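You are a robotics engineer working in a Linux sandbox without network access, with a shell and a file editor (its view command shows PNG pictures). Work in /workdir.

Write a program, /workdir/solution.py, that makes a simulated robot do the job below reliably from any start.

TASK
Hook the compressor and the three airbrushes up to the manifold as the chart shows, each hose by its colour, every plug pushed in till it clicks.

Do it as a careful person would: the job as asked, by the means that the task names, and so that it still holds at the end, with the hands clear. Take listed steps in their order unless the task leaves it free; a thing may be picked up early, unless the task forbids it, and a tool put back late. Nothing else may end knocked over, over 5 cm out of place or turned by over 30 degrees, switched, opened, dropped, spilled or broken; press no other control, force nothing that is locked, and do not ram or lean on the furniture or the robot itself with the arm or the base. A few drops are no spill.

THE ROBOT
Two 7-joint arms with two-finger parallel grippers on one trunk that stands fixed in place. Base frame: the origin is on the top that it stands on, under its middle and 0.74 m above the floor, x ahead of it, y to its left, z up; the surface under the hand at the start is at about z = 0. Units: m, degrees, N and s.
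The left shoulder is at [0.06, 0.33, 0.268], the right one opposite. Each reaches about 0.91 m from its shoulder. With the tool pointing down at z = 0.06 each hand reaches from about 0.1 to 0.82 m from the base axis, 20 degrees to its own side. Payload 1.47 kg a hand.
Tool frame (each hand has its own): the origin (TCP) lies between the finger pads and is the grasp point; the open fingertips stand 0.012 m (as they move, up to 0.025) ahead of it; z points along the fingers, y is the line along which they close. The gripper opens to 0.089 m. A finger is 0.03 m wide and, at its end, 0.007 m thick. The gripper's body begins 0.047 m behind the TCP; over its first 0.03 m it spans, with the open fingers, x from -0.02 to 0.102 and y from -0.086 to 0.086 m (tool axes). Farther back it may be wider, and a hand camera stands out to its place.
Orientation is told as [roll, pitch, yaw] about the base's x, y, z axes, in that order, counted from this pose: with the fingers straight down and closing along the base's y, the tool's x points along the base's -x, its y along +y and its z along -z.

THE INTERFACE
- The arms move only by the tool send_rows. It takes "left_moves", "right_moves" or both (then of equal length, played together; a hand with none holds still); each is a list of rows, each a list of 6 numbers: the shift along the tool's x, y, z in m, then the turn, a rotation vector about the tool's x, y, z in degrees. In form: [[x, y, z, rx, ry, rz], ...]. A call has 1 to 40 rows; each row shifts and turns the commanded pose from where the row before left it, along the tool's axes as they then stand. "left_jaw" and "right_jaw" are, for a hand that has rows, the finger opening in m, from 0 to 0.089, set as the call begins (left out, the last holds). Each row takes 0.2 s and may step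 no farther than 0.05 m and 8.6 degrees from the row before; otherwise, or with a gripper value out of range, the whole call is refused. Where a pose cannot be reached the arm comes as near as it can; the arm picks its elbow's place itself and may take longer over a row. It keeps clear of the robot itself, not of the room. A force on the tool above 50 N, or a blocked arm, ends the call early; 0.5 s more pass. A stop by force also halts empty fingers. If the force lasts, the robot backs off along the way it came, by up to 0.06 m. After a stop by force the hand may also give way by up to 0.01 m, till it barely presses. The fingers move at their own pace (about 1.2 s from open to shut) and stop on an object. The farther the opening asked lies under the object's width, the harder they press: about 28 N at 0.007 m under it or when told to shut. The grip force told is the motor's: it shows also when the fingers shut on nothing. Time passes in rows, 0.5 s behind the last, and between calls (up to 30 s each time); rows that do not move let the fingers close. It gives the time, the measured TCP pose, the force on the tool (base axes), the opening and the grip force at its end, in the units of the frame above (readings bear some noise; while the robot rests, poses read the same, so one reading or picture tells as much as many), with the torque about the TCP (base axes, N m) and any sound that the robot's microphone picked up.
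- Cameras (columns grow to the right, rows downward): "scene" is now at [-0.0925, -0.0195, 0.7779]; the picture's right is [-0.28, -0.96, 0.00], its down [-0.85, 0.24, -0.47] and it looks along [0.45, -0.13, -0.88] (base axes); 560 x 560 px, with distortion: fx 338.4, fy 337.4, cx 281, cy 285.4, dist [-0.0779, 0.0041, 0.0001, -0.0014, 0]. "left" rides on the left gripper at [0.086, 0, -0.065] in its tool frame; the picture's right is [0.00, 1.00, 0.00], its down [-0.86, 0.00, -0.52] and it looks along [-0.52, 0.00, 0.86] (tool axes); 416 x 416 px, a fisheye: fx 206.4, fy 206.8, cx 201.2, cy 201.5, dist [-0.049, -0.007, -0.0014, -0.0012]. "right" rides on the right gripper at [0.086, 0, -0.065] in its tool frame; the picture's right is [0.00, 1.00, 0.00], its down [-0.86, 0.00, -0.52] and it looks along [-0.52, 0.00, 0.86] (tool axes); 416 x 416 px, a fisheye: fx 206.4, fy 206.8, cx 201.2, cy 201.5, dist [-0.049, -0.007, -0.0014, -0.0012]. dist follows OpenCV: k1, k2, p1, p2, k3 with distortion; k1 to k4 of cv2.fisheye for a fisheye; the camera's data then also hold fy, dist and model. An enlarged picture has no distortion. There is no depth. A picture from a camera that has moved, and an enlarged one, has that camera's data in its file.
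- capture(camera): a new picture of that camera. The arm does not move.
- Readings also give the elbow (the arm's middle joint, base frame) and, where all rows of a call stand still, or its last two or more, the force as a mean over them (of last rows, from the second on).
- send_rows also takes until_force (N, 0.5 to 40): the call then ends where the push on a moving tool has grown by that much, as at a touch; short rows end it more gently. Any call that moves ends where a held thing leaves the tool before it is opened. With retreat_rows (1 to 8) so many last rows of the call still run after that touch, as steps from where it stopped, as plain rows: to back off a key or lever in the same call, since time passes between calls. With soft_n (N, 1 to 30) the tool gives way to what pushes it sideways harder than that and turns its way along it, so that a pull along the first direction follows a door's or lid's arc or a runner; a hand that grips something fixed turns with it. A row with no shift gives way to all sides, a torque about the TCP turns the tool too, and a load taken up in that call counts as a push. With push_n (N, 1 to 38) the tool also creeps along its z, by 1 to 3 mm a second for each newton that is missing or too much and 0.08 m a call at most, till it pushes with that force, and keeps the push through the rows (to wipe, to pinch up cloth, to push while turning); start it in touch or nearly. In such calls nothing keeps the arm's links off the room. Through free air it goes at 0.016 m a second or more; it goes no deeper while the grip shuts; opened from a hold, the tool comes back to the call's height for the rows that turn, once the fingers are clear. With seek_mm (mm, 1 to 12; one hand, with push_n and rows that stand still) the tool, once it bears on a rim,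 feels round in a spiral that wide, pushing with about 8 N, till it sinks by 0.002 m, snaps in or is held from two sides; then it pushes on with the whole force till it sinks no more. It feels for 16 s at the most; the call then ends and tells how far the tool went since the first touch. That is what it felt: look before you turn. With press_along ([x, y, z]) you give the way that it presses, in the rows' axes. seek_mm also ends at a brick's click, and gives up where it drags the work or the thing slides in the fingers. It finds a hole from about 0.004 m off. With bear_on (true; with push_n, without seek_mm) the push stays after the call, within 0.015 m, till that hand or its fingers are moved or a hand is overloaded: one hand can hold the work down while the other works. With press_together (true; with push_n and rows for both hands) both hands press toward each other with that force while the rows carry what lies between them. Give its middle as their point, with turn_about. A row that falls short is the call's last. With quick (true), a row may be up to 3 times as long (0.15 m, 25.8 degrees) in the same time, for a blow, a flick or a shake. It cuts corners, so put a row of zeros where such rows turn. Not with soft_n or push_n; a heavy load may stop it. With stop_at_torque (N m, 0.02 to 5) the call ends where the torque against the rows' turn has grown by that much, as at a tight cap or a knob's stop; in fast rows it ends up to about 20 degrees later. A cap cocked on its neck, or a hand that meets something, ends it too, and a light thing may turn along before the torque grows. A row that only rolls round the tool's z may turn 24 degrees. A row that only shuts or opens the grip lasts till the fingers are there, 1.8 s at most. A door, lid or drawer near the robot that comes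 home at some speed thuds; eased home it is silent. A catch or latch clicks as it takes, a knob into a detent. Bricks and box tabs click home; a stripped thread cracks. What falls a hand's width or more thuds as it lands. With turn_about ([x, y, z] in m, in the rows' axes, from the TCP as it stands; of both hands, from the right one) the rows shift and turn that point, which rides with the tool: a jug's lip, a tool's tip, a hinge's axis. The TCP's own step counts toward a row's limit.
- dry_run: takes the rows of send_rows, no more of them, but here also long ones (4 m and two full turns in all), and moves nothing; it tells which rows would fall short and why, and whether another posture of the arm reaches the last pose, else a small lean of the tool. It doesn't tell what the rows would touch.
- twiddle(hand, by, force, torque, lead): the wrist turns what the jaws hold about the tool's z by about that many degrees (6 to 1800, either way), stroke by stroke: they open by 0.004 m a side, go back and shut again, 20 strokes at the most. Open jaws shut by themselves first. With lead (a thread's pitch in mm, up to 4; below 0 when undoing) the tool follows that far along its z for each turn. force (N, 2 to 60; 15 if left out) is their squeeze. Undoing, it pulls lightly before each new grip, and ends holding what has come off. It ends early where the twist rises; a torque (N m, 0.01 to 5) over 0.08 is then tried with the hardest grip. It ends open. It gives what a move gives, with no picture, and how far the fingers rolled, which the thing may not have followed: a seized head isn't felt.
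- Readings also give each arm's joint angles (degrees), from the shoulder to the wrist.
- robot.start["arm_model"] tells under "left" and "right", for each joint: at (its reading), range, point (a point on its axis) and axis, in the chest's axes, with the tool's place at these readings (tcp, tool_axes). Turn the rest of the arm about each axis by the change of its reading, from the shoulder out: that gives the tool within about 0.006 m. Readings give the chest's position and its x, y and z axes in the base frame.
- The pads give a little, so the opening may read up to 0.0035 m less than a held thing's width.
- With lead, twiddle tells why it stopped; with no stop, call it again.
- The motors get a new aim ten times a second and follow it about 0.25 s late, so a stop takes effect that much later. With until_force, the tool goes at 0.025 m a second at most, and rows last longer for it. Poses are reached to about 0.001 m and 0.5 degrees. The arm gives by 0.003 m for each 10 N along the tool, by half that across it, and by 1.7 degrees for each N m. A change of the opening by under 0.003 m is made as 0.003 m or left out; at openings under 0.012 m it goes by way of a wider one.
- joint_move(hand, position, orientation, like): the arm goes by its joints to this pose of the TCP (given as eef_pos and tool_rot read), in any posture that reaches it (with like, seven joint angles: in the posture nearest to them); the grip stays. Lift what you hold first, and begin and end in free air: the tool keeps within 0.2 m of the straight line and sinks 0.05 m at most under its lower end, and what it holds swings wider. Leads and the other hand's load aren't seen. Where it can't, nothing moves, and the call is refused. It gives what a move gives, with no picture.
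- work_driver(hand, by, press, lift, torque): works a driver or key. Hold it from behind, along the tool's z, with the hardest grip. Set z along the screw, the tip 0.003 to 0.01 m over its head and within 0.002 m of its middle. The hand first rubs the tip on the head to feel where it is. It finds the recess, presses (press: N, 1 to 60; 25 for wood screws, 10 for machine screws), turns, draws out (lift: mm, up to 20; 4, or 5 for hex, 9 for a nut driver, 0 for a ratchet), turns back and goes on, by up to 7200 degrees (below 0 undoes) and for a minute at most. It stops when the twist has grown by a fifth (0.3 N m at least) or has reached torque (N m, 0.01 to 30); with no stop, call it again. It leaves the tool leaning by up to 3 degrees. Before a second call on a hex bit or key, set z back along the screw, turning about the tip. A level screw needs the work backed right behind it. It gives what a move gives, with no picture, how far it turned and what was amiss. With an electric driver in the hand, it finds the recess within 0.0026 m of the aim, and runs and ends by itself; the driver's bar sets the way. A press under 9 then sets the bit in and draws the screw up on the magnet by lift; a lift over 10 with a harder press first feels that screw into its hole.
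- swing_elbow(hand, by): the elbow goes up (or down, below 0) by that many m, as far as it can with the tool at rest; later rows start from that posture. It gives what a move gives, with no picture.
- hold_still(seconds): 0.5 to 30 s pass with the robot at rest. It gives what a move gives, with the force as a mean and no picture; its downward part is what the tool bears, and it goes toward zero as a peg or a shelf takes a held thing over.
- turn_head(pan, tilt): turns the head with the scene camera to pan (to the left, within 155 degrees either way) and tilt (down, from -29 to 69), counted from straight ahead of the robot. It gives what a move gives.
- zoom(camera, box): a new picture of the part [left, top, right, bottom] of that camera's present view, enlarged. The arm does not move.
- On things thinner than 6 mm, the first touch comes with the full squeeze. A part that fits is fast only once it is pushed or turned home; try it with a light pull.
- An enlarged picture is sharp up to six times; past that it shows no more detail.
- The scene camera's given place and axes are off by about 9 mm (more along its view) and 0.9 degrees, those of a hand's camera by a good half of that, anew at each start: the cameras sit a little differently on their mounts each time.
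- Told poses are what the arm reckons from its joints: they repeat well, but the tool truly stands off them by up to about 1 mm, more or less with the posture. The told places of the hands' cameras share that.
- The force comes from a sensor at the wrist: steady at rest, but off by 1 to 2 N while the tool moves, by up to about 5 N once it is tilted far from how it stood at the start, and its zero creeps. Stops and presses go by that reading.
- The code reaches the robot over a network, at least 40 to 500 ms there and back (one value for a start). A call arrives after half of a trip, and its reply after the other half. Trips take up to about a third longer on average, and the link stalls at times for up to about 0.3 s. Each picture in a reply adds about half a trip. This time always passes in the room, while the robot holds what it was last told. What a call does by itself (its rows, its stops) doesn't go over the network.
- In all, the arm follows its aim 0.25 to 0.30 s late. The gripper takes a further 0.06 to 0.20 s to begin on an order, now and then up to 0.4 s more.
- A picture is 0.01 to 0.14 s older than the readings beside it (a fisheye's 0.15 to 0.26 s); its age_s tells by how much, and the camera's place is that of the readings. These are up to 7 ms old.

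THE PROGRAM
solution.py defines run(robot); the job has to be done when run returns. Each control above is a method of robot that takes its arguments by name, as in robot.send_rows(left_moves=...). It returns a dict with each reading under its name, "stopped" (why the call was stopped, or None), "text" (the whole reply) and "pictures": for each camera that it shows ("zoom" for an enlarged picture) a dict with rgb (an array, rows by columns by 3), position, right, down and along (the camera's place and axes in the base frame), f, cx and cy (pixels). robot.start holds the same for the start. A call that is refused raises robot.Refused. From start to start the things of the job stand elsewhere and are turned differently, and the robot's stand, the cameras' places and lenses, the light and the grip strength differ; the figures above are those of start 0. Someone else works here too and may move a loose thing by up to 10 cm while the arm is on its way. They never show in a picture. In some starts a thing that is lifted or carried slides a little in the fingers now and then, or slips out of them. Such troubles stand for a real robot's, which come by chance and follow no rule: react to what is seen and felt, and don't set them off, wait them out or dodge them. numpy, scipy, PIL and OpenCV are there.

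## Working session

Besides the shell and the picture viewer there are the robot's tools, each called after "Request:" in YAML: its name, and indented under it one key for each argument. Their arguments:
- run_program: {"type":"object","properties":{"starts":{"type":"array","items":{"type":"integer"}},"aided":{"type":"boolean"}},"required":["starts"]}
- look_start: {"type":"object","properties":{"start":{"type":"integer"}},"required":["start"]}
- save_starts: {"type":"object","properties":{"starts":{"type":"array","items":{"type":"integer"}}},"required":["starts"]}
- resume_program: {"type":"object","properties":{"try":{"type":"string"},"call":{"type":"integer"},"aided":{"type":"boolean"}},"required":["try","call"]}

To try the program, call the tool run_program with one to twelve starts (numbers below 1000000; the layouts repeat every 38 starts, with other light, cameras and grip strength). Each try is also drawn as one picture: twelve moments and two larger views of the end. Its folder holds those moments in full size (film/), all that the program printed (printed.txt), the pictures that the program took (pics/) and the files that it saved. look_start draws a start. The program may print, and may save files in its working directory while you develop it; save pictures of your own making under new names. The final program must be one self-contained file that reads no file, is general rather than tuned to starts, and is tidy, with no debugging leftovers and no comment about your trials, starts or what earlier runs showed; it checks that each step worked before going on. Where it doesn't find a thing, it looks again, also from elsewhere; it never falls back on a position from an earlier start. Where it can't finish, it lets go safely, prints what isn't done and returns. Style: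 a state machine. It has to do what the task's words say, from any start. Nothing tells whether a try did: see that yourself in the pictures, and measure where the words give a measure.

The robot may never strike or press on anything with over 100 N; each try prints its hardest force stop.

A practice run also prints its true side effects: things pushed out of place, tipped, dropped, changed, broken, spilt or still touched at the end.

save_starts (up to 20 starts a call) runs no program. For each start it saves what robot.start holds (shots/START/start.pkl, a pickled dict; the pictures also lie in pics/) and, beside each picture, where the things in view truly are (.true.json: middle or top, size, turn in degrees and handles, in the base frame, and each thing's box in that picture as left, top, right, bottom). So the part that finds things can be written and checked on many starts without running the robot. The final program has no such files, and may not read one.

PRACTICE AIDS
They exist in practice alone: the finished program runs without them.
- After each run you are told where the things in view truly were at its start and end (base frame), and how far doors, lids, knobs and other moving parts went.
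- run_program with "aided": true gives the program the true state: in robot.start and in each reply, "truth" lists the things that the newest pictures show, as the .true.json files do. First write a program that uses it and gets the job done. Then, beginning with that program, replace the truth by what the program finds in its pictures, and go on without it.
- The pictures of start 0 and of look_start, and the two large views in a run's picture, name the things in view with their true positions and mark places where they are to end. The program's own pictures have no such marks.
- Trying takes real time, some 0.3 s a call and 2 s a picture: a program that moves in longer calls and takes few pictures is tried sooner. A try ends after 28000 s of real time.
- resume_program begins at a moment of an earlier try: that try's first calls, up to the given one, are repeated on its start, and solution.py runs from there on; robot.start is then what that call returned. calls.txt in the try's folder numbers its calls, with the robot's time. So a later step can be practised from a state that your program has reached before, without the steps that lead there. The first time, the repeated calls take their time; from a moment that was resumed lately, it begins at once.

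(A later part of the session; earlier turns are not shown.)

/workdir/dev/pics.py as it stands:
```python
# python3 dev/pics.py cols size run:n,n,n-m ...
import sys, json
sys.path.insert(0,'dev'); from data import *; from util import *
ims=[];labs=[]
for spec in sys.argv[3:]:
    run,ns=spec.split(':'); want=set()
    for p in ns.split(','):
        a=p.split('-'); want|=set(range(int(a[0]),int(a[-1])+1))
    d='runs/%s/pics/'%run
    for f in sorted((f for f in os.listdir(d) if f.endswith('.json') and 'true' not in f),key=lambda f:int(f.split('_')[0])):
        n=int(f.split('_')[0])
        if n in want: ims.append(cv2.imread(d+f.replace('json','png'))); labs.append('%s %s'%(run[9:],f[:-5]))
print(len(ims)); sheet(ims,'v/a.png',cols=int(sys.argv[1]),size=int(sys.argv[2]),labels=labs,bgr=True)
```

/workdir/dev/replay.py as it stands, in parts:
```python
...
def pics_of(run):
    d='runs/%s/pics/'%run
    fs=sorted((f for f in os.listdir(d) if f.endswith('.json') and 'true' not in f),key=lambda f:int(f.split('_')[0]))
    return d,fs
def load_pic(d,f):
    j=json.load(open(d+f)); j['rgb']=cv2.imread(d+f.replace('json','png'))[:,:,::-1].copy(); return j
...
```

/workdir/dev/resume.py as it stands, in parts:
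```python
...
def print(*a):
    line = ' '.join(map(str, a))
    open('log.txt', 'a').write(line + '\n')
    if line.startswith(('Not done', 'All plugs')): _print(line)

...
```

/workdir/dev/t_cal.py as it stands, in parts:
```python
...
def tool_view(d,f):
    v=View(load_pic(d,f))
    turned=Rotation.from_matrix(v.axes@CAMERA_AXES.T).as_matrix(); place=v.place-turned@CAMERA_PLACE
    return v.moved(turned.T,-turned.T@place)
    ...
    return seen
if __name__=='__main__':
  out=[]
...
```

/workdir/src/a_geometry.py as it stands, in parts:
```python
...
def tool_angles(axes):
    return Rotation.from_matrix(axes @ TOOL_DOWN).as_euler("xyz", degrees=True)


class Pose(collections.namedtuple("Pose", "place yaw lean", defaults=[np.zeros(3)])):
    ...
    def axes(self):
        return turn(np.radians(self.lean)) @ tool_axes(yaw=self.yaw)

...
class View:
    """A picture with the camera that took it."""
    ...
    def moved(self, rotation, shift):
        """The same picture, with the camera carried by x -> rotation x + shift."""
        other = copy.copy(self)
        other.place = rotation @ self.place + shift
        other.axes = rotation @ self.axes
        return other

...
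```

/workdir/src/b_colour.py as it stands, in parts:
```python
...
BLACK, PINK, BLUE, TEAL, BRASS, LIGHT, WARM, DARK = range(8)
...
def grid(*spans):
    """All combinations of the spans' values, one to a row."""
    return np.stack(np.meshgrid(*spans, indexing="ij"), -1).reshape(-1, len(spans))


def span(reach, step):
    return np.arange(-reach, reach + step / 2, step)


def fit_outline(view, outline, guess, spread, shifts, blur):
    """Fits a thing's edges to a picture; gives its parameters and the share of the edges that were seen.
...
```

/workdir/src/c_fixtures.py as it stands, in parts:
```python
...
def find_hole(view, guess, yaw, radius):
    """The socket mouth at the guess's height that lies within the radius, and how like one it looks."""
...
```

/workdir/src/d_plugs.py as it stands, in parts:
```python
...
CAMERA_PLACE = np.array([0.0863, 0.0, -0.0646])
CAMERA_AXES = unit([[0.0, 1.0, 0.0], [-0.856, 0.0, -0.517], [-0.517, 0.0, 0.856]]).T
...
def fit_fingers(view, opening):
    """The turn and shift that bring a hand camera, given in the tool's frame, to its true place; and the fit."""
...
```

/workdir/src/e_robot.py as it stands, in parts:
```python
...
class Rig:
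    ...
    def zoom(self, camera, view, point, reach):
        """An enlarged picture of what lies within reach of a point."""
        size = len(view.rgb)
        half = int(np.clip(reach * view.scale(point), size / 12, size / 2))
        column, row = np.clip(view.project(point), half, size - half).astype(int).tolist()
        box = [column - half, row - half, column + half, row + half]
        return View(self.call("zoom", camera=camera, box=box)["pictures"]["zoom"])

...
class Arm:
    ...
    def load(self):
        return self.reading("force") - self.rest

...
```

Request:
run_program:
  starts: [139,3956,4502,4112,380200,8029]

```text
start 139: the program ran to its end; ended at 1438 s after 882 calls; force stops 0; side effects: none; picture: runs/060_start139/film.png
truly, at the start (base frame, m): black hose plug middle [0.465, 0.223, 0.007], turned 3.0 degrees; black hose plug middle [0.491, -0.221, 0.007], turned -2.0 degrees; pink airbrush hose middle [0.322, -0.187, 0.006]; pink hose plug middle [0.324, 0.107, 0.007], turned -8.0 degrees; pink hose plug middle [0.397, -0.469, 0.007], turned 27.0 degrees; blue airbrush hose middle [0.301, -0.274, 0.004]; blue hose plug middle [0.284, 0.023, 0.007], turned 6.0 degrees; blue hose plug middle [0.3, -0.572, 0.007], turned 0.0 degrees; teal airbrush hose middle [0.268, -0.318, 0.003]; teal hose plug middle [0.268, 0.025, 0.007], turned 2.0 degrees; teal hose plug middle [0.264, -0.661, 0.007], turned -1.0 degrees; blue airbrush middle [0.468, -0.405, 0.103], turned -90.0 degrees; teal airbrush middle [0.468, -0.49, 0.103], turned -90.0 degrees; pink airbrush middle [0.468, -0.32, 0.103], turned -90.0 degrees; bench compressor middle [0.488, 0.084, 0.061], turned -118.0 degrees; hook-up chart middle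 [0.627, -0.265, 0.188], turned -86.0 degrees
truly, at the end (base frame, m): black airbrush hose middle [0.297, 0.074, 0.032]; black hose plug middle [0.397, 0.134, 0.055], turned -118.0 degrees; black hose plug middle [0.414, -0.015, 0.055], turned 92.0 degrees; pink airbrush hose middle [0.271, -0.258, 0.041]; pink hose plug middle [0.414, -0.135, 0.055], turned -87.0 degrees; pink hose plug middle [0.414, -0.32, 0.093], turned 93.0 degrees; blue airbrush hose middle [0.272, -0.309, 0.037]; blue hose plug middle [0.414, -0.195, 0.055], turned 90.0 degrees; blue hose plug middle [0.414, -0.405, 0.093], turned 91.0 degrees; teal airbrush hose middle [0.269, -0.282, 0.034]; teal hose plug middle [0.414, -0.075, 0.055], turned -86.0 degrees; teal hose plug middle [0.414, -0.49, 0.093], turned 91.0 degrees; teal airbrush middle [0.468, -0.49, 0.103], turned -90.0 degrees; blue airbrush middle [0.468, -0.405, 0.103], turned -90.0 degrees; pink airbrush middle [0.468, -0.32, 0.103], turned -90.0 degrees; hook-up chart middle [0.627, -0.265, 0.188], turned -86.0 degrees
manifold IN: the black plug is in
fetch: there is no room for the fingers
fetch: there is no room for the fingers
fetch: there is no room for the fingers
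port 2: the pink plug is in
port 1: the teal plug is in
compressor: the black plug is in
port 3: the blue plug is in
pink airbrush: the pink plug is in
blue airbrush: the blue plug is in
teal airbrush: the teal plug is in
All plugs have clicked in.

start 3956: the program ran to its end; ended at 1437 s after 827 calls; force stops 0; side effects: none; picture: runs/060_start3956/film.png
truly, at the start (base frame, m): black airbrush hose middle [0.432, 0.13, 0.004]; black hose plug middle [0.411, 0.352, 0.007], turned 5.0 degrees; black hose plug middle [0.453, -0.092, 0.007], turned 5.0 degrees; pink airbrush hose middle [0.367, -0.081, 0.005]; pink hose plug middle [0.359, 0.214, 0.007], turned 5.0 degrees; pink hose plug middle [0.411, -0.373, 0.007], turned 20.0 degrees; blue airbrush hose middle [0.331, 0.041, 0.005]; blue hose plug middle [0.298, 0.337, 0.007], turned 7.0 degrees; blue hose plug middle [0.332, -0.255, 0.008], turned -14.0 degrees; teal airbrush hose middle [0.251, 0.09, 0.003]; teal hose plug middle [0.288, 0.431, 0.007], turned -7.0 degrees; teal hose plug middle [0.215, -0.251, 0.007], turned -6.0 degrees; pink airbrush middle [0.518, -0.17, 0.103], turned -90.0 degrees; blue airbrush middle [0.518, -0.255, 0.103], turned -90.0 degrees; hook-up chart middle [0.658, -0.173, 0.188], turned -89.0 degrees; teal airbrush middle [0.518, -0.34, 0.103], turned -90.0 degrees
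truly, at the end (base frame, m): black airbrush hose middle [0.371, 0.188, 0.029]; black hose plug middle [0.498, 0.272, 0.055], turned 119.0 degrees; black hose plug middle [0.464, 0.135, 0.055], turned 91.0 degrees; pink airbrush hose middle [0.322, -0.109, 0.039]; pink hose plug middle [0.464, 0.015, 0.055], turned 87.0 degrees; pink hose plug middle [0.464, -0.17, 0.093], turned 92.0 degrees; blue airbrush hose middle [0.324, -0.14, 0.045]; blue hose plug middle [0.463, -0.045, 0.054], turned 95.0 degrees; blue hose plug middle [0.464, -0.255, 0.093], turned -89.0 degrees; teal airbrush hose middle [0.32, -0.145, 0.038]; teal hose plug middle [0.464, 0.075, 0.055], turned -87.0 degrees; teal hose plug middle [0.464, -0.34, 0.093], turned 89.0 degrees; teal airbrush middle [0.518, -0.34, 0.103], turned -90.0 degrees; blue airbrush middle [0.518, -0.255, 0.103], turned -90.0 degrees; bench compressor middle [0.588, 0.329, 0.061], turned -58.0 degrees; pink airbrush middle [0.518, -0.17, 0.103], turned -90.0 degrees
manifold IN: the black plug is in
compressor: the black plug is in
port 3: the plug has come out
port 2: the pink plug is in
port 1: the teal plug is in
fetch: the right hand was held up on its way, or lost its load
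port 3: the blue plug is in
pink airbrush: the pink plug is in
blue airbrush: the blue plug is in
teal airbrush: the teal plug is in
All plugs have clicked in.

start 4502: the program ran to its end; ended at 918 s after 554 calls; force stops 0; side effects: none; picture: runs/060_start4502/film.png
truly, at the start (base frame, m): black airbrush hose middle [0.414, -0.111, 0.004]; black hose plug middle [0.427, 0.112, 0.007], turned -3.0 degrees; black hose plug middle [0.401, -0.333, 0.007], turned -3.0 degrees; pink airbrush hose middle [0.354, -0.208, 0.004]; pink hose plug middle [0.351, 0.09, 0.007], turned 1.0 degrees; pink hose plug middle [0.357, -0.506, 0.007], turned 1.0 degrees; blue airbrush hose middle [0.282, -0.243, 0.004]; blue hose plug middle [0.273, 0.055, 0.007], turned 2.0 degrees; blue hose plug middle [0.292, -0.541, 0.007], turned 2.0 degrees; teal airbrush hose middle [0.223, -0.209, 0.003]; teal hose plug middle [0.239, 0.134, 0.007], turned -3.0 degrees; teal hose plug middle [0.208, -0.552, 0.007], turned -3.0 degrees; bench compressor middle [0.598, 0.082, 0.061], turned -116.0 degrees; hook-up chart middle [0.682, -0.278, 0.188], turned -84.0 degrees; teal airbrush middle [0.518, -0.49, 0.103], turned -90.0 degrees; pink airbrush middle [0.518, -0.32, 0.103], turned -90.0 degrees
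truly, at the end (base frame, m): black airbrush hose middle [0.379, 0.082, 0.038]; black hose plug middle [0.508, 0.125, 0.055], turned -115.0 degrees; black hose plug middle [0.464, -0.015, 0.055], turned -90.0 degrees; pink airbrush hose middle [0.319, -0.249, 0.041]; pink hose plug middle [0.464, -0.135, 0.055], turned -90.0 degrees; pink hose plug middle [0.464, -0.32, 0.093], turned -91.0 degrees; blue airbrush hose middle [0.317, -0.306, 0.04]; blue hose plug middle [0.464, -0.195, 0.055], turned -88.0 degrees; blue hose plug middle [0.464, -0.405, 0.093], turned 92.0 degrees; teal airbrush hose middle [0.318, -0.282, 0.043]; teal hose plug middle [0.464, -0.075, 0.055], turned -88.0 degrees; teal hose plug middle [0.464, -0.49, 0.093], turned 89.0 degrees; teal airbrush middle [0.518, -0.49, 0.103], turned -90.0 degrees; blue airbrush middle [0.518, -0.405, 0.103], turned -90.0 degrees; pink airbrush middle [0.518, -0.32, 0.103], turned -90.0 degrees; hook-up chart middle [0.682, -0.278, 0.188], turned -84.0 degrees
manifold IN: the black plug is in
compressor: the black plug is in
port 3: the blue plug is in
port 2: the pink plug is in
port 1: the teal plug is in
pink airbrush: the pink plug is in
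blue airbrush: the blue plug is in
teal airbrush: the teal plug is in
All plugs have clicked in.

start 4112: the program ran to its end; ended at 911 s after 572 calls; force stops 0; side effects: none; picture: runs/060_start4112/film.png
truly, at the start (base frame, m): black airbrush hose middle [0.414, 0.098, 0.004]; black hose plug middle [0.455, 0.317, 0.007], turned -10.0 degrees; black hose plug middle [0.374, -0.121, 0.007], turned -10.0 degrees; pink airbrush hose middle [0.45, -0.094, 0.004]; pink hose plug middle [0.456, 0.204, 0.007], turned 1.0 degrees; pink hose plug middle [0.443, -0.392, 0.007], turned -1.0 degrees; blue airbrush hose middle [0.405, -0.172, 0.004]; blue hose plug middle [0.445, 0.123, 0.007], turned -7.0 degrees; blue hose plug middle [0.365, -0.468, 0.007], turned -8.0 degrees; teal airbrush hose middle [0.235, -0.162, 0.003]; teal hose plug middle [0.213, 0.181, 0.007], turned 4.0 degrees; teal hose plug middle [0.258, -0.504, 0.007], turned 4.0 degrees; pink airbrush middle [0.518, -0.22, 0.103], turned -90.0 degrees; blue airbrush middle [0.518, -0.305, 0.103], turned -90.0 degrees; teal airbrush middle [0.518, -0.39, 0.103], turned -90.0 degrees; hook-up chart middle [0.655, -0.143, 0.188], turned -92.0 degrees
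truly, at the end (base frame, m): black airbrush hose middle [0.386, 0.19, 0.031]; black hose plug middle [0.518, 0.238, 0.055], turned -118.0 degrees; black hose plug middle [0.464, 0.085, 0.055], turned 92.0 degrees; pink airbrush hose middle [0.318, -0.143, 0.036]; pink hose plug middle [0.464, -0.035, 0.055], turned -88.0 degrees; pink hose plug middle [0.464, -0.22, 0.093], turned 92.0 degrees; blue airbrush hose middle [0.319, -0.203, 0.049]; blue hose plug middle [0.464, -0.095, 0.055], turned -92.0 degrees; blue hose plug middle [0.464, -0.305, 0.093], turned -89.0 degrees; teal airbrush hose middle [0.318, -0.184, 0.039]; teal hose plug middle [0.464, 0.025, 0.055], turned -87.0 degrees; teal hose plug middle [0.464, -0.39, 0.093], turned 91.0 degrees; teal airbrush middle [0.518, -0.39, 0.103], turned -90.0 degrees; blue airbrush middle [0.518, -0.305, 0.103], turned -90.0 degrees; pink airbrush middle [0.518, -0.22, 0.103], turned -90.0 degrees; bench compressor middle [0.611, 0.188, 0.061], turned -118.0 degrees
manifold IN: the black plug is in
compressor: the black plug is in
port 3: the blue plug is in
port 2: the pink plug is in
port 1: the teal plug is in
pink airbrush: the pink plug is in
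blue airbrush: the blue plug is in
teal airbrush: the teal plug is in
All plugs have clicked in.

start 380200: the program ran to its end; ended at 1392 s after 731 calls; force stops 0; side effects: none; picture: runs/060_start380200/film.png
truly, at the start (base frame, m): black airbrush hose middle [0.454, 0.088, 0.004]; black hose plug middle [0.426, 0.309, 0.007], turned 6.0 degrees; black hose plug middle [0.482, -0.133, 0.007], turned 7.0 degrees; pink airbrush hose middle [0.412, -0.103, 0.004]; pink hose plug middle [0.458, 0.191, 0.008], turned -20.0 degrees; pink hose plug middle [0.377, -0.399, 0.007], turned -7.0 degrees; blue airbrush hose middle [0.302, -0.172, 0.004]; blue hose plug middle [0.28, 0.126, 0.007], turned 4.0 degrees; blue hose plug middle [0.324, -0.469, 0.007], turned 4.0 degrees; teal airbrush hose middle [0.193, 0.027, 0.003]; teal hose plug middle [0.214, 0.369, 0.007], turned -4.0 degrees; teal hose plug middle [0.172, -0.316, 0.007], turned -3.0 degrees; blue airbrush middle [0.518, -0.305, 0.103], turned -90.0 degrees; pink airbrush middle [0.518, -0.22, 0.103], turned -90.0 degrees; teal airbrush middle [0.518, -0.39, 0.103], turned -90.0 degrees; hook-up chart middle [0.675, -0.121, 0.188], turned -86.0 degrees
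truly, at the end (base frame, m): black airbrush hose middle [0.366, 0.152, 0.034]; black hose plug middle [0.49, 0.231, 0.055], turned -84.0 degrees; black hose plug middle [0.464, 0.085, 0.055], turned -90.0 degrees; pink airbrush hose middle [0.334, -0.163, 0.035]; pink hose plug middle [0.464, -0.035, 0.055], turned -90.0 degrees; pink hose plug middle [0.464, -0.22, 0.093], turned -90.0 degrees; blue airbrush hose middle [0.318, -0.209, 0.038]; blue hose plug middle [0.464, -0.095, 0.055], turned -88.0 degrees; blue hose plug middle [0.464, -0.305, 0.092], turned 94.0 degrees; teal airbrush hose middle [0.319, -0.181, 0.039]; teal hose plug middle [0.464, 0.025, 0.055], turned -87.0 degrees; teal hose plug middle [0.464, -0.39, 0.093], turned 90.0 degrees; teal airbrush middle [0.518, -0.39, 0.103], turned -90.0 degrees; blue airbrush middle [0.518, -0.305, 0.103], turned -90.0 degrees; pink airbrush middle [0.518, -0.22, 0.103], turned -90.0 degrees; bench compressor middle [0.596, 0.249, 0.061], turned -80.0 degrees
manifold IN: the black plug is in
port 3: the blue plug is in
port 2: the pink plug is in
port 1: the teal plug is in
compressor: the black plug is in
pink airbrush: the pink plug is in
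blue airbrush: the blue plug is in
fetch: there is no room for the fingers
teal airbrush: the teal plug is in
All plugs have clicked in.

start 8029: the program ran to its end; ended at 1148 s after 703 calls; force stops 0; side effects: none; picture: runs/060_start8029/film.png
truly, at the start (base frame, m): black airbrush hose middle [0.451, 0.023, 0.004]; black hose plug middle [0.431, 0.245, 0.007], turned 5.0 degrees; black hose plug middle [0.471, -0.199, 0.007], turned 5.0 degrees; pink airbrush hose middle [0.395, -0.144, 0.005]; pink hose plug middle [0.428, 0.148, 0.007], turned 2.0 degrees; pink hose plug middle [0.385, -0.438, 0.007], turned 11.0 degrees; blue airbrush hose middle [0.384, -0.085, 0.004]; blue hose plug middle [0.337, 0.208, 0.007], turned 6.0 degrees; blue hose plug middle [0.439, -0.375, 0.007], turned 4.0 degrees; teal airbrush hose middle [0.216, -0.009, 0.003]; teal hose plug middle [0.233, 0.333, 0.007], turned -3.0 degrees; teal hose plug middle [0.2, -0.352, 0.007], turned -3.0 degrees; pink airbrush middle [0.518, -0.27, 0.103], turned -90.0 degrees; blue airbrush middle [0.518, -0.355, 0.103], turned -90.0 degrees; teal airbrush middle [0.518, -0.44, 0.103], turned -90.0 degrees; bench compressor middle [0.62, 0.176, 0.061], turned -70.0 degrees
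truly, at the end (base frame, m): black airbrush hose middle [0.38, 0.086, 0.031]; black hose plug middle [0.52, 0.14, 0.055], turned 108.0 degrees; black hose plug middle [0.464, 0.035, 0.055], turned 90.0 degrees; pink airbrush hose middle [0.321, -0.211, 0.038]; pink hose plug middle [0.464, -0.085, 0.055], turned -87.0 degrees; pink hose plug middle [0.464, -0.27, 0.093], turned 92.0 degrees; blue airbrush hose middle [0.323, -0.247, 0.039]; blue hose plug middle [0.464, -0.145, 0.055], turned 92.0 degrees; blue hose plug middle [0.464, -0.355, 0.093], turned -86.0 degrees; teal airbrush hose middle [0.318, -0.231, 0.04]; teal hose plug middle [0.464, -0.025, 0.055], turned -87.0 degrees; teal hose plug middle [0.464, -0.44, 0.093], turned 90.0 degrees; teal airbrush middle [0.518, -0.44, 0.103], turned -90.0 degrees; blue airbrush middle [0.518, -0.355, 0.103], turned -90.0 degrees; pink airbrush middle [0.518, -0.27, 0.103], turned -90.0 degrees
manifold IN: the black plug is in
compressor: the black plug is in
port 3: the blue plug is in
fetch: there is no room for the fingers
port 2: the pink plug is in
fetch: there is no room for the fingers
port 1: the teal plug is in
blue airbrush: the blue plug is in
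pink airbrush: the pink plug is in
teal airbrush: the teal plug is in
All plugs have clicked in.
```

```bash
cd /workdir; head -3 runs/060_start3956/calls.txt; grep -n -i -E "snap|pop|click|thud" runs/060_start3956/calls.txt | head -20; ls runs/060_start3956; python3 - <<'EOF'
import json,os
d='runs/060_start3956/pics/'
for f in sorted(os.listdir(d),key=lambda f:int(f.split('_')[0])):
    if f.endswith('.json'):
        j=json.load(open(d+f)); n=int(f.split('_')[0])
        if 200<n<420 and (j['position'][2]<.26 or 'scene' in f): print(f,[round(x,2) for x in j['position']],end='; ')
EOF
```

```text
1 1.6 s send_rows
2 3.5 s joint_move
3 5.1 s joint_move
calls.txt
film
film.png
pics
printed.txt
solution.py
229_scene.json [-0.09, -0.01, 0.78]; 238_zoom.json [0.33, -0.04, 0.18]; 259_scene.json [-0.09, -0.01, 0.78]; 268_zoom.json [0.17, 0.04, 0.18]; 278_zoom.json [0.32, -0.04, 0.14]; 281_zoom.json [0.32, -0.05, 0.16]; 284_zoom.json [0.35, -0.05, 0.17]; 318_scene.json [-0.09, -0.01, 0.78]; 328_zoom.json [0.3, 0.04, 0.18]; 345_scene.json [-0.09, -0.01, 0.78]; 355_zoom.json [0.3, 0.01, 0.18]; 373_scene.json [-0.09, -0.01, 0.78]; 382_zoom.json [0.31, 0.04, 0.18]; 400_scene.json [-0.09, -0.01, 0.78]; 
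```

```bash
cd /workdir && python3 dev/pics.py 4 420 060_start3956:268,278,281,284,318-322 | tail -1; stat -c '%y %n' runs/060_*/printed.txt runs/060_*/solution.py | sort | cut -c12-19,36-; sed -n 270,312p runs/060_start3956/calls.txt | tr '\n' ';'
```

```text
9
06:34:26 runs/060_start3956/solution.py
06:34:27 runs/060_start4502/solution.py
06:34:28 runs/060_start8029/solution.py
06:34:28 runs/060_start139/solution.py
06:34:52 runs/060_start380200/solution.py
06:34:54 runs/060_start4112/solution.py
06:58:30 runs/060_start4502/printed.txt
06:58:55 runs/060_start4112/printed.txt
07:03:53 runs/060_start8029/printed.txt
07:07:54 runs/060_start380200/printed.txt
07:09:31 runs/060_start139/printed.txt
07:13:00 runs/060_start3956/printed.txt
270 472.9 s send_rows;271 474.6 s send_rows;272 477.9 s send_rows;273 484.0 s send_rows;274 485.3 s send_rows;275 487.1 s joint_move;276 489.3 s joint_move;277 490.7 s joint_move;278 490.8 s capture;279 491.1 s zoom;280 491.5 s zoom;281 491.7 s zoom;282 491.9 s zoom;283 492.7 s zoom;284 496.6 s send_rows;285 498.1 s joint_move;286 499.4 s joint_move;287 503.1 s send_rows;288 503.2 s zoom;289 505.9 s send_rows;290 508.5 s send_rows;291 510.0 s send_rows;292 512.1 s send_rows;293 514.8 s send_rows;294 519.5 s send_rows;295 523.2 s send_rows;296 524.6 s send_rows;297 525.9 s send_rows;298 529.0 s send_rows;299 537.3 s send_rows;300 538.6 s send_rows;301 540.8 s joint_move;302 542.1 s joint_move;303 543.6 s joint_move;304 543.8 s capture;305 544.0 s zoom;306 544.4 s zoom;307 544.6 s zoom;308 544.8 s zoom;309 549.5 s send_rows;310 550.9 s joint_move;311 552.3 s joint_move;312 553.7 s joint_move;
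```

View /workdir/v/a.png

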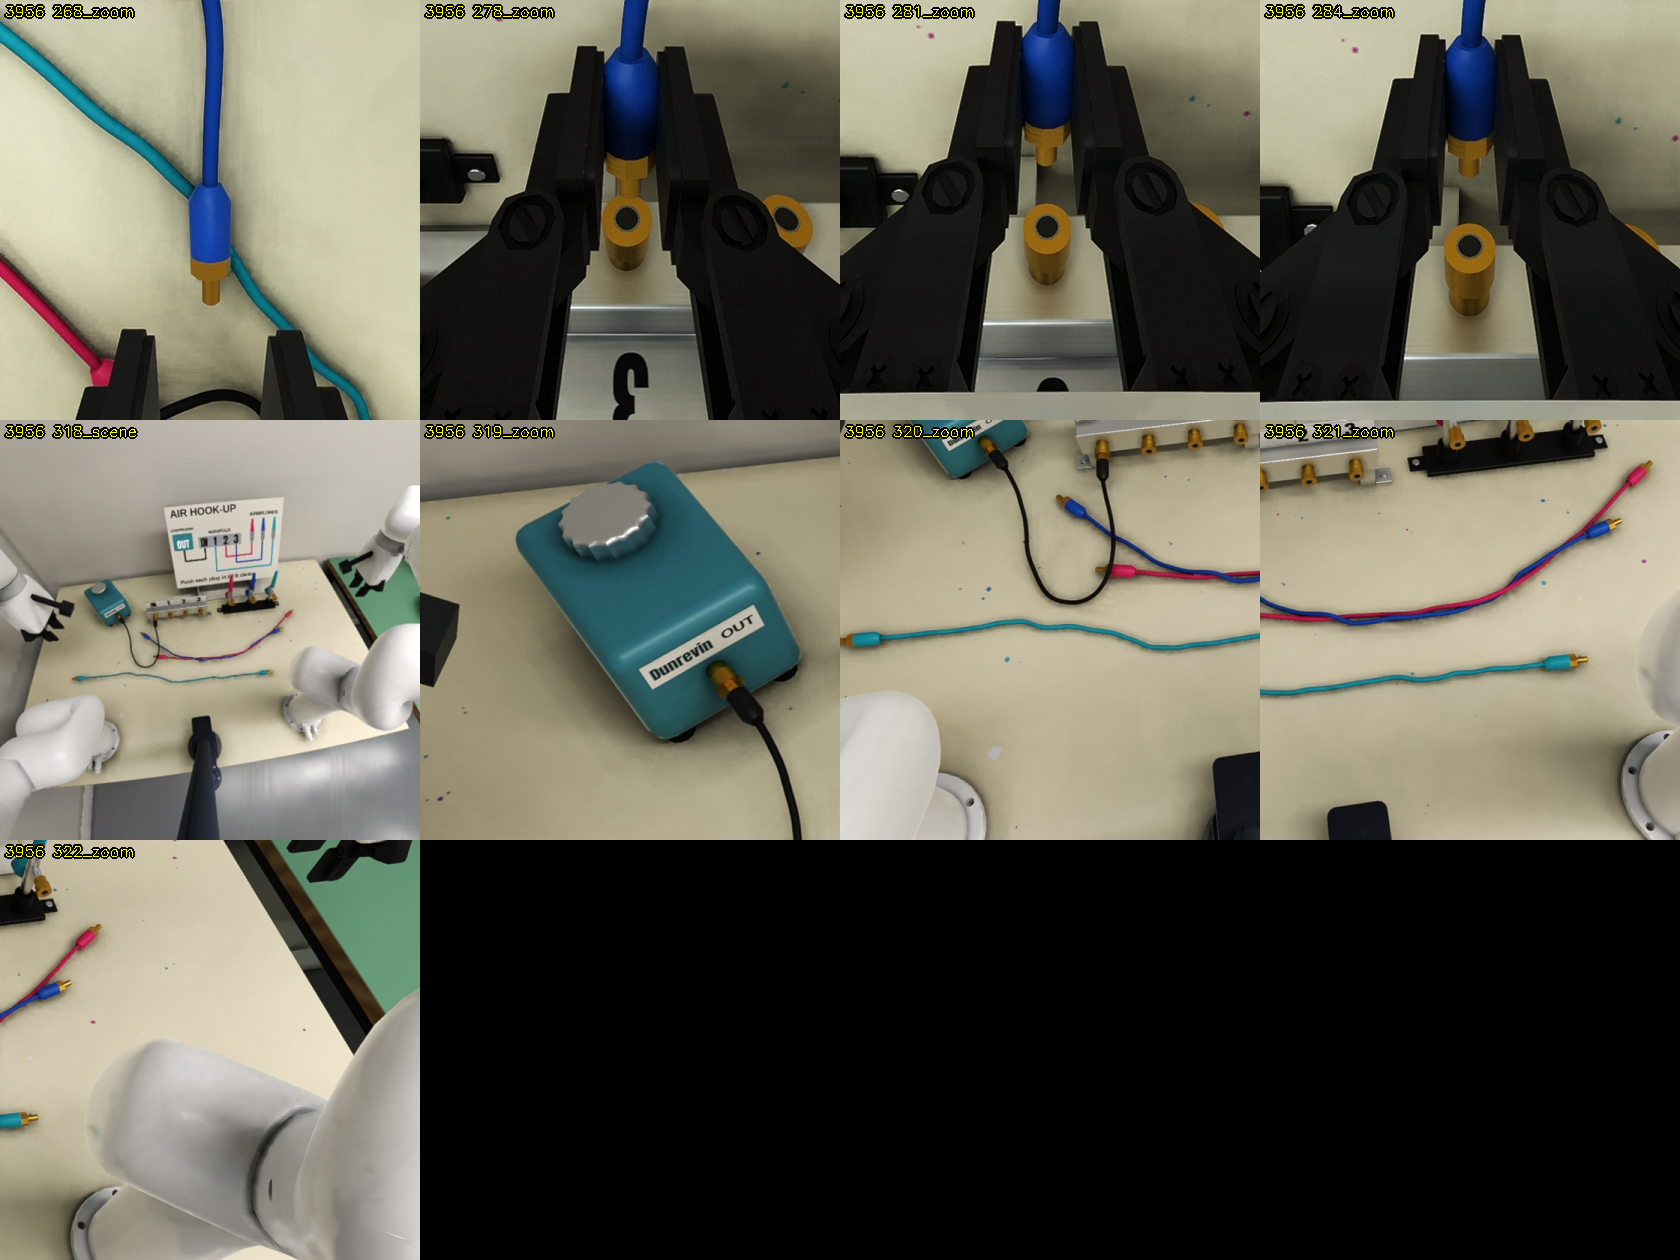

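```bash
cd /workdir && sed -n 195,258p runs/060_start3956/calls.txt | tr '\n' ';'; echo; cat dev/mkresume.py; cat dev/resume.py | head -50
```

```text
195 338.2 s capture;196 338.4 s zoom;197 338.8 s zoom;198 339.0 s zoom;199 339.2 s zoom;200 343.3 s send_rows;201 345.1 s joint_move;202 347.2 s joint_move;203 351.7 s send_rows;204 351.9 s zoom;205 354.5 s send_rows;206 357.4 s send_rows;207 358.8 s send_rows;208 361.0 s send_rows;209 363.9 s send_rows;210 369.4 s send_rows;211 374.9 s send_rows;212 378.6 s send_rows;213 380.1 s send_rows;214 381.4 s send_rows;215 384.4 s send_rows;216 392.8 s send_rows;217 394.1 s send_rows;218 395.6 s joint_move;219 397.2 s joint_move;220 398.8 s joint_move;221 400.7 s joint_move;222 400.8 s capture;223 401.0 s zoom;224 401.4 s zoom;225 401.6 s zoom;226 401.8 s zoom;227 404.4 s send_rows;228 406.0 s joint_move;229 407.4 s joint_move;230 411.1 s send_rows;231 411.2 s zoom;232 413.6 s send_rows;233 416.3 s send_rows;234 417.6 s send_rows;235 423.4 s send_rows;236 428.5 s send_rows;237 433.4 s send_rows;238 437.1 s send_rows;239 438.2 s send_rows;240 438.3 s zoom;241 439.8 s send_rows;242 440.9 s send_rows;243 441.0 s zoom;244 442.7 s send_rows;245 443.8 s send_rows;246 443.9 s zoom;247 445.7 s send_rows;248 447.0 s send_rows;249 448.3 s send_rows;250 449.6 s send_rows;251 450.9 s send_rows;252 452.1 s send_rows;253 453.2 s send_rows;254 454.3 s send_rows;255 455.4 s send_rows;256 456.4 s send_rows;257 457.5 s send_rows;258 458.8 s send_rows;
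import pickle,sys,json,numpy as np
s=pickle.load(open('shots/%s/start.pkl'%sys.argv[1],'rb'))
am=json.loads(json.dumps(s['arm_model'],default=lambda a:np.asarray(a).tolist()))
open('dev/resume.py','w').write(open('dev/debug.py').read()+'''
_run = run
def run(robot):
    if 'left' not in robot.start.get('pictures', {}):
        robot.start['arm_model'] = %r
        pics = {c: robot.capture(camera=c)['pictures'][c] for c in ('scene', 'left', 'right')}
        robot.start['pictures'] = pics
    _run(robot)
'''%am)

_print = print
def print(*a):
    line = ' '.join(map(str, a))
    open('log.txt', 'a').write(line + '\n')
    if line.startswith(('Not done', 'All plugs')): _print(line)

_call = Rig.call
def _logged(self, control, **a):
    r = _call(self, control, **a)
    if (r.get('stopped') and ('as much as was asked' not in r['stopped'] or a.get('until_force') == SNAG_FORCE)) or ('heard' in r['text'] and 'heard: snap' not in r['text']):
        print('   [%s %.0f] %s %s' % (control, r['clock'], (r.get('stopped') or '')[:110], [l for l in r['text'].splitlines() if 'heard' in l]))
    return r
Rig.call = _logged

_best = Fetch.best
def _best_logged(self):
    m = _best(self); p = self.plug
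    at = '%s %.0f' % (p.place[:2].round(3), p.yaw) if p else 'unseen'
    if not m: print('  no move for', self.socket.name, at); return m
    g = m.grasp
    print('  fetch %s %s: %s %s lean%s at %s %.0f to %s %.0f h%.2f c%.2f over%d t%.0f' % (self.socket.name, at, g.arm.hand, 'plug' if g.part is PLUG else 'hose', g.lean, g.place[:2].round(3), g.yaw, m.lay.place[:2].round(3), m.lay.yaw, m.start.place[2], m.cost, len(self.overhanging), self.rig.readings['clock']))
    return m
Fetch.best = _best_logged

_press, _nudge, _L = Job.press, Arm.nudge, []
def _press_logged(self, limit):
    log = []
    def nudge(arm, shift):
        _nudge(arm, shift); log.append("%.1f/%.0f,%.0f,%.0f" % (self.depth() * 1000, *(level_axes(self.socket.yaw) @ -arm.load)))
    Arm.nudge = nudge
    try: return _press(self, limit)
    finally: Arm.nudge = _nudge; print("    push", *log, self.rig.heard)
Job.press = _press_logged

_haul = Arm.haul
def _haul_logged(self, shift, force):
    log = []; p0 = self.pose.place
    def nudge(arm, s):
        _nudge(arm, s); log.append("%s/%s" % (((arm.pose.place - p0) * 1000).round().astype(int), arm.load.round().astype(int)))
    old = Arm.nudge; Arm.nudge = nudge
    try: return _haul(self, shift, force)
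    finally: Arm.nudge = old; print("    haul", self.hand, round(self.opening, 4), *log)
Arm.haul = _haul_logged
_dm = Draw.best
def _dm_logged(*a):
    m = _dm(*a)
    if m: g = m.grasp; print('  draw %s %s lean%s at %s %.0f to %s' % (g.arm.hand, 'plug' if g.part is PLUG else 'hose', g.lean, g.place[:2].round(3), g.yaw, m.lay.place[:2].round(3)))
    else: print('  no draw')
    return m
```

```bash
cd /workdir && sed -n 258,270p runs/060_start3956/calls.txt | tr '\n' ';'; cp solution.py /tmp/plain.py; cat > solution.py <<'EOF'
def run(robot):
    r = robot.send_rows(left_moves=[[0] * 6] * 2)
    print({k: r[k] for k in ("left_eef_pos", "left_tool_rot", "left_force", "left_width")})
    robot.capture(camera="scene")
    robot.zoom(camera="left", box=[131, 190, 271, 330])
    robot.zoom(camera="scene", box=[220, 210, 330, 320])
    robot.zoom(camera="right", box=[0, 0, 416, 416])
EOF
```

```text
258 458.8 s send_rows;259 459.9 s send_rows;260 461.1 s send_rows;261 462.4 s send_rows;262 463.5 s send_rows;263 464.6 s send_rows;264 465.6 s send_rows;265 466.7 s send_rows;266 467.8 s send_rows;267 468.9 s send_rows;268 470.0 s send_rows;269 471.1 s send_rows;270 472.9 s send_rows;
```

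Request:
resume_program:
  try: "060_start3956"
  call: 262
  aided: true

```text
start 3956: the program ran to its end; ended at 465 s after 5 calls; force stops 0; side effects: air blue hose a is still touched; picture: runs/061_start3956/film.png
truly, at the start (base frame, m): black airbrush hose middle [0.432, 0.13, 0.004]; black hose plug middle [0.411, 0.352, 0.007], turned 5.0 degrees; black hose plug middle [0.453, -0.092, 0.007], turned 5.0 degrees; pink airbrush hose middle [0.367, -0.081, 0.005]; pink hose plug middle [0.359, 0.214, 0.007], turned 5.0 degrees; pink hose plug middle [0.411, -0.373, 0.007], turned 20.0 degrees; blue airbrush hose middle [0.331, 0.041, 0.005]; blue hose plug middle [0.298, 0.337, 0.007], turned 7.0 degrees; blue hose plug middle [0.332, -0.255, 0.008], turned -14.0 degrees; teal airbrush hose middle [0.251, 0.09, 0.003]; teal hose plug middle [0.288, 0.431, 0.007], turned -7.0 degrees; teal hose plug middle [0.215, -0.251, 0.007], turned -6.0 degrees; pink airbrush middle [0.518, -0.17, 0.103], turned -90.0 degrees; blue airbrush middle [0.518, -0.255, 0.103], turned -90.0 degrees; hook-up chart middle [0.658, -0.173, 0.188], turned -89.0 degrees; teal airbrush middle [0.518, -0.34, 0.103], turned -90.0 degrees
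truly, at the end (base frame, m): black airbrush hose middle [0.371, 0.188, 0.029]; black hose plug middle [0.498, 0.272, 0.055], turned 119.0 degrees; black hose plug middle [0.464, 0.135, 0.055], turned 90.0 degrees; pink airbrush hose middle [0.339, -0.157, 0.007]; pink hose plug middle [0.335, 0.129, 0.007], turned 165.0 degrees; pink hose plug middle [0.461, -0.418, 0.007], turned 33.0 degrees; blue airbrush hose middle [0.306, -0.126, 0.03]; blue hose plug middle [0.45, -0.046, 0.065], turned 59.0 degrees; blue hose plug middle [0.389, -0.341, 0.008], turned -166.0 degrees; teal airbrush hose middle [0.248, 0.092, 0.003]; teal hose plug middle [0.287, 0.43, 0.007], turned -3.0 degrees; teal hose plug middle [0.215, -0.248, 0.007], turned -1.0 degrees; pink airbrush middle [0.518, -0.17, 0.103], turned -90.0 degrees; blue airbrush middle [0.518, -0.255, 0.103], turned -90.0 degrees; hook-up chart middle [0.658, -0.173, 0.188], turned -89.0 degrees; teal airbrush middle [0.518, -0.34, 0.103], turned -90.0 degrees
{'left_eef_pos': [0.4528, -0.0464, 0.0816], 'left_tool_rot': [0.6, 20.2, -1.3], 'left_force': [-33.9, 1.0, 0.8], 'left_width': 0.0148}
```

```bash
cd /workdir && cp /tmp/plain.py solution.py; ls runs/061_start3956/pics | tail -12; python3 - <<'EOF'
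import cv2,numpy as np,glob
fs=sorted(glob.glob('runs/061_start3956/pics/*zoom.png'))[-3:]
cv2.imwrite('v/b.png',np.hstack([cv2.resize(cv2.imread(f),(520,520)) for f in fs]))
EOF
cat > dev/t_held.py <<'EOF'
exec(open('dev/t_cal.py').read().split("if __name__")[0])
np.set_printoptions(precision=4,suppress=True)
d,fs=pics_of('060_start3956')
z=[f for f in fs if 'zoom' in f][0]; r,s,share=fit_fingers(tool_view(d,z),.03); print(z,share,s)
for n in (278,281,284):
    v=View(load_pic(d,'%d_zoom.json'%n)); turned=Rotation.from_matrix(v.axes@CAMERA_AXES.T).as_matrix(); place=v.place-turned@CAMERA_PLACE
    v=v.moved(turned.T,-turned.T@place).moved(r,s).moved(turned,place)
    print(n,place,tool_angles(turned),find_hole(v,np.array([.475,-.045,.055]),0,.008))
    for dz in (.016,.013,.010,.007):
        mid=place+turned@[0,0,dz]+[.011,0,0]
        outline=functools.partial(plug_outline,v,BLUE); shifts=grid(span(0.012, 0.001), span(0.002, 0.001), [0.0])
        res=[]
        for pitch in np.radians([6,0,-7,-14,-22,-30]):
            f,sh=fit_outline(v,outline,np.r_[mid,0,pitch],[0.005, 0.005, 0.0002, 0.05, 0.04],shifts,.0012)
            res.append('%.0f>%.0f:%.2f'%(np.degrees(pitch),np.degrees(f[4]),sh))
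        print('  ',dz,*res)
EOF
python3 dev/t_held.py
```

```text
307_scene.json
307_scene.png
308_zoom.json
308_zoom.png
309_zoom.json
309_zoom.png
310_zoom.json
310_zoom.png
005_zoom.json 0.9285714285714286 [-0.007  -0.0007  0.0108]
278 [ 0.4074 -0.0444  0.0769] [-0.177  -0.2777 -0.0734] (array([ 0.4718, -0.0453,  0.055 ]), 0.7808330655097961)
   0.016 6>7:0.70 0>1:0.43 -7>-5:0.47 -14>-14:0.00 -22>-21:0.20 -30>-30:0.23
   0.013 6>7:0.63 0>-2:0.53 -7>-6:0.43 -14>-13:0.50 -22>-22:0.20 -30>-30:0.23
   0.01 6>4:0.53 0>-1:0.47 -7>-8:0.43 -14>-14:0.50 -22>-20:0.47 -30>-31:0.30
   0.007 6>3:0.43 0>1:0.57 -7>-9:0.47 -14>-14:0.50 -22>-22:0.47 -30>-30:0.17
281 [ 0.3982 -0.0457  0.0803] [ 0.0021  9.1293 -0.44  ] (array([ 0.4722, -0.0456,  0.055 ]), 0.7738807797431946)
   0.016 6>2:0.53 0>-3:0.97 -7>-3:1.00 -14>-13:0.50 -22>-20:0.43 -30>-28:0.37
   0.013 6>4:0.40 0>-4:0.73 -7>-6:0.73 -14>-15:0.50 -22>-21:0.50 -30>-28:0.50
   0.01 6>6:0.27 0>-1:0.33 -7>-9:0.67 -14>-16:0.47 -22>-22:0.50 -30>-29:0.50
   0.007 6>6:0.20 0>-0:0.23 -7>-11:0.63 -14>-16:0.43 -22>-24:0.50 -30>-31:0.53
284 [ 0.4095 -0.0455  0.0812] [-0.0959 17.068  -0.1354] (array([ 0.4725, -0.0452,  0.055 ]), 0.7696675062179565)
   0.016 6>4:0.37 0>-1:0.37 -7>-12:0.87 -14>-12:0.93 -22>-23:0.50 -30>-29:0.50
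   0.013 6>6:0.17 0>1:0.23 -7>-8:0.33 -14>-15:0.63 -22>-23:0.50 -30>-31:0.50
   0.01 6>6:0.20 0>0:0.27 -7>-7:0.33 -14>-14:0.60 -22>-24:0.40 -30>-31:0.50
   0.007 6>6:0.23 0>1:0.27 -7>-6:0.23 -14>-15:0.37 -22>-20:0.53 -30>-32:0.37
```

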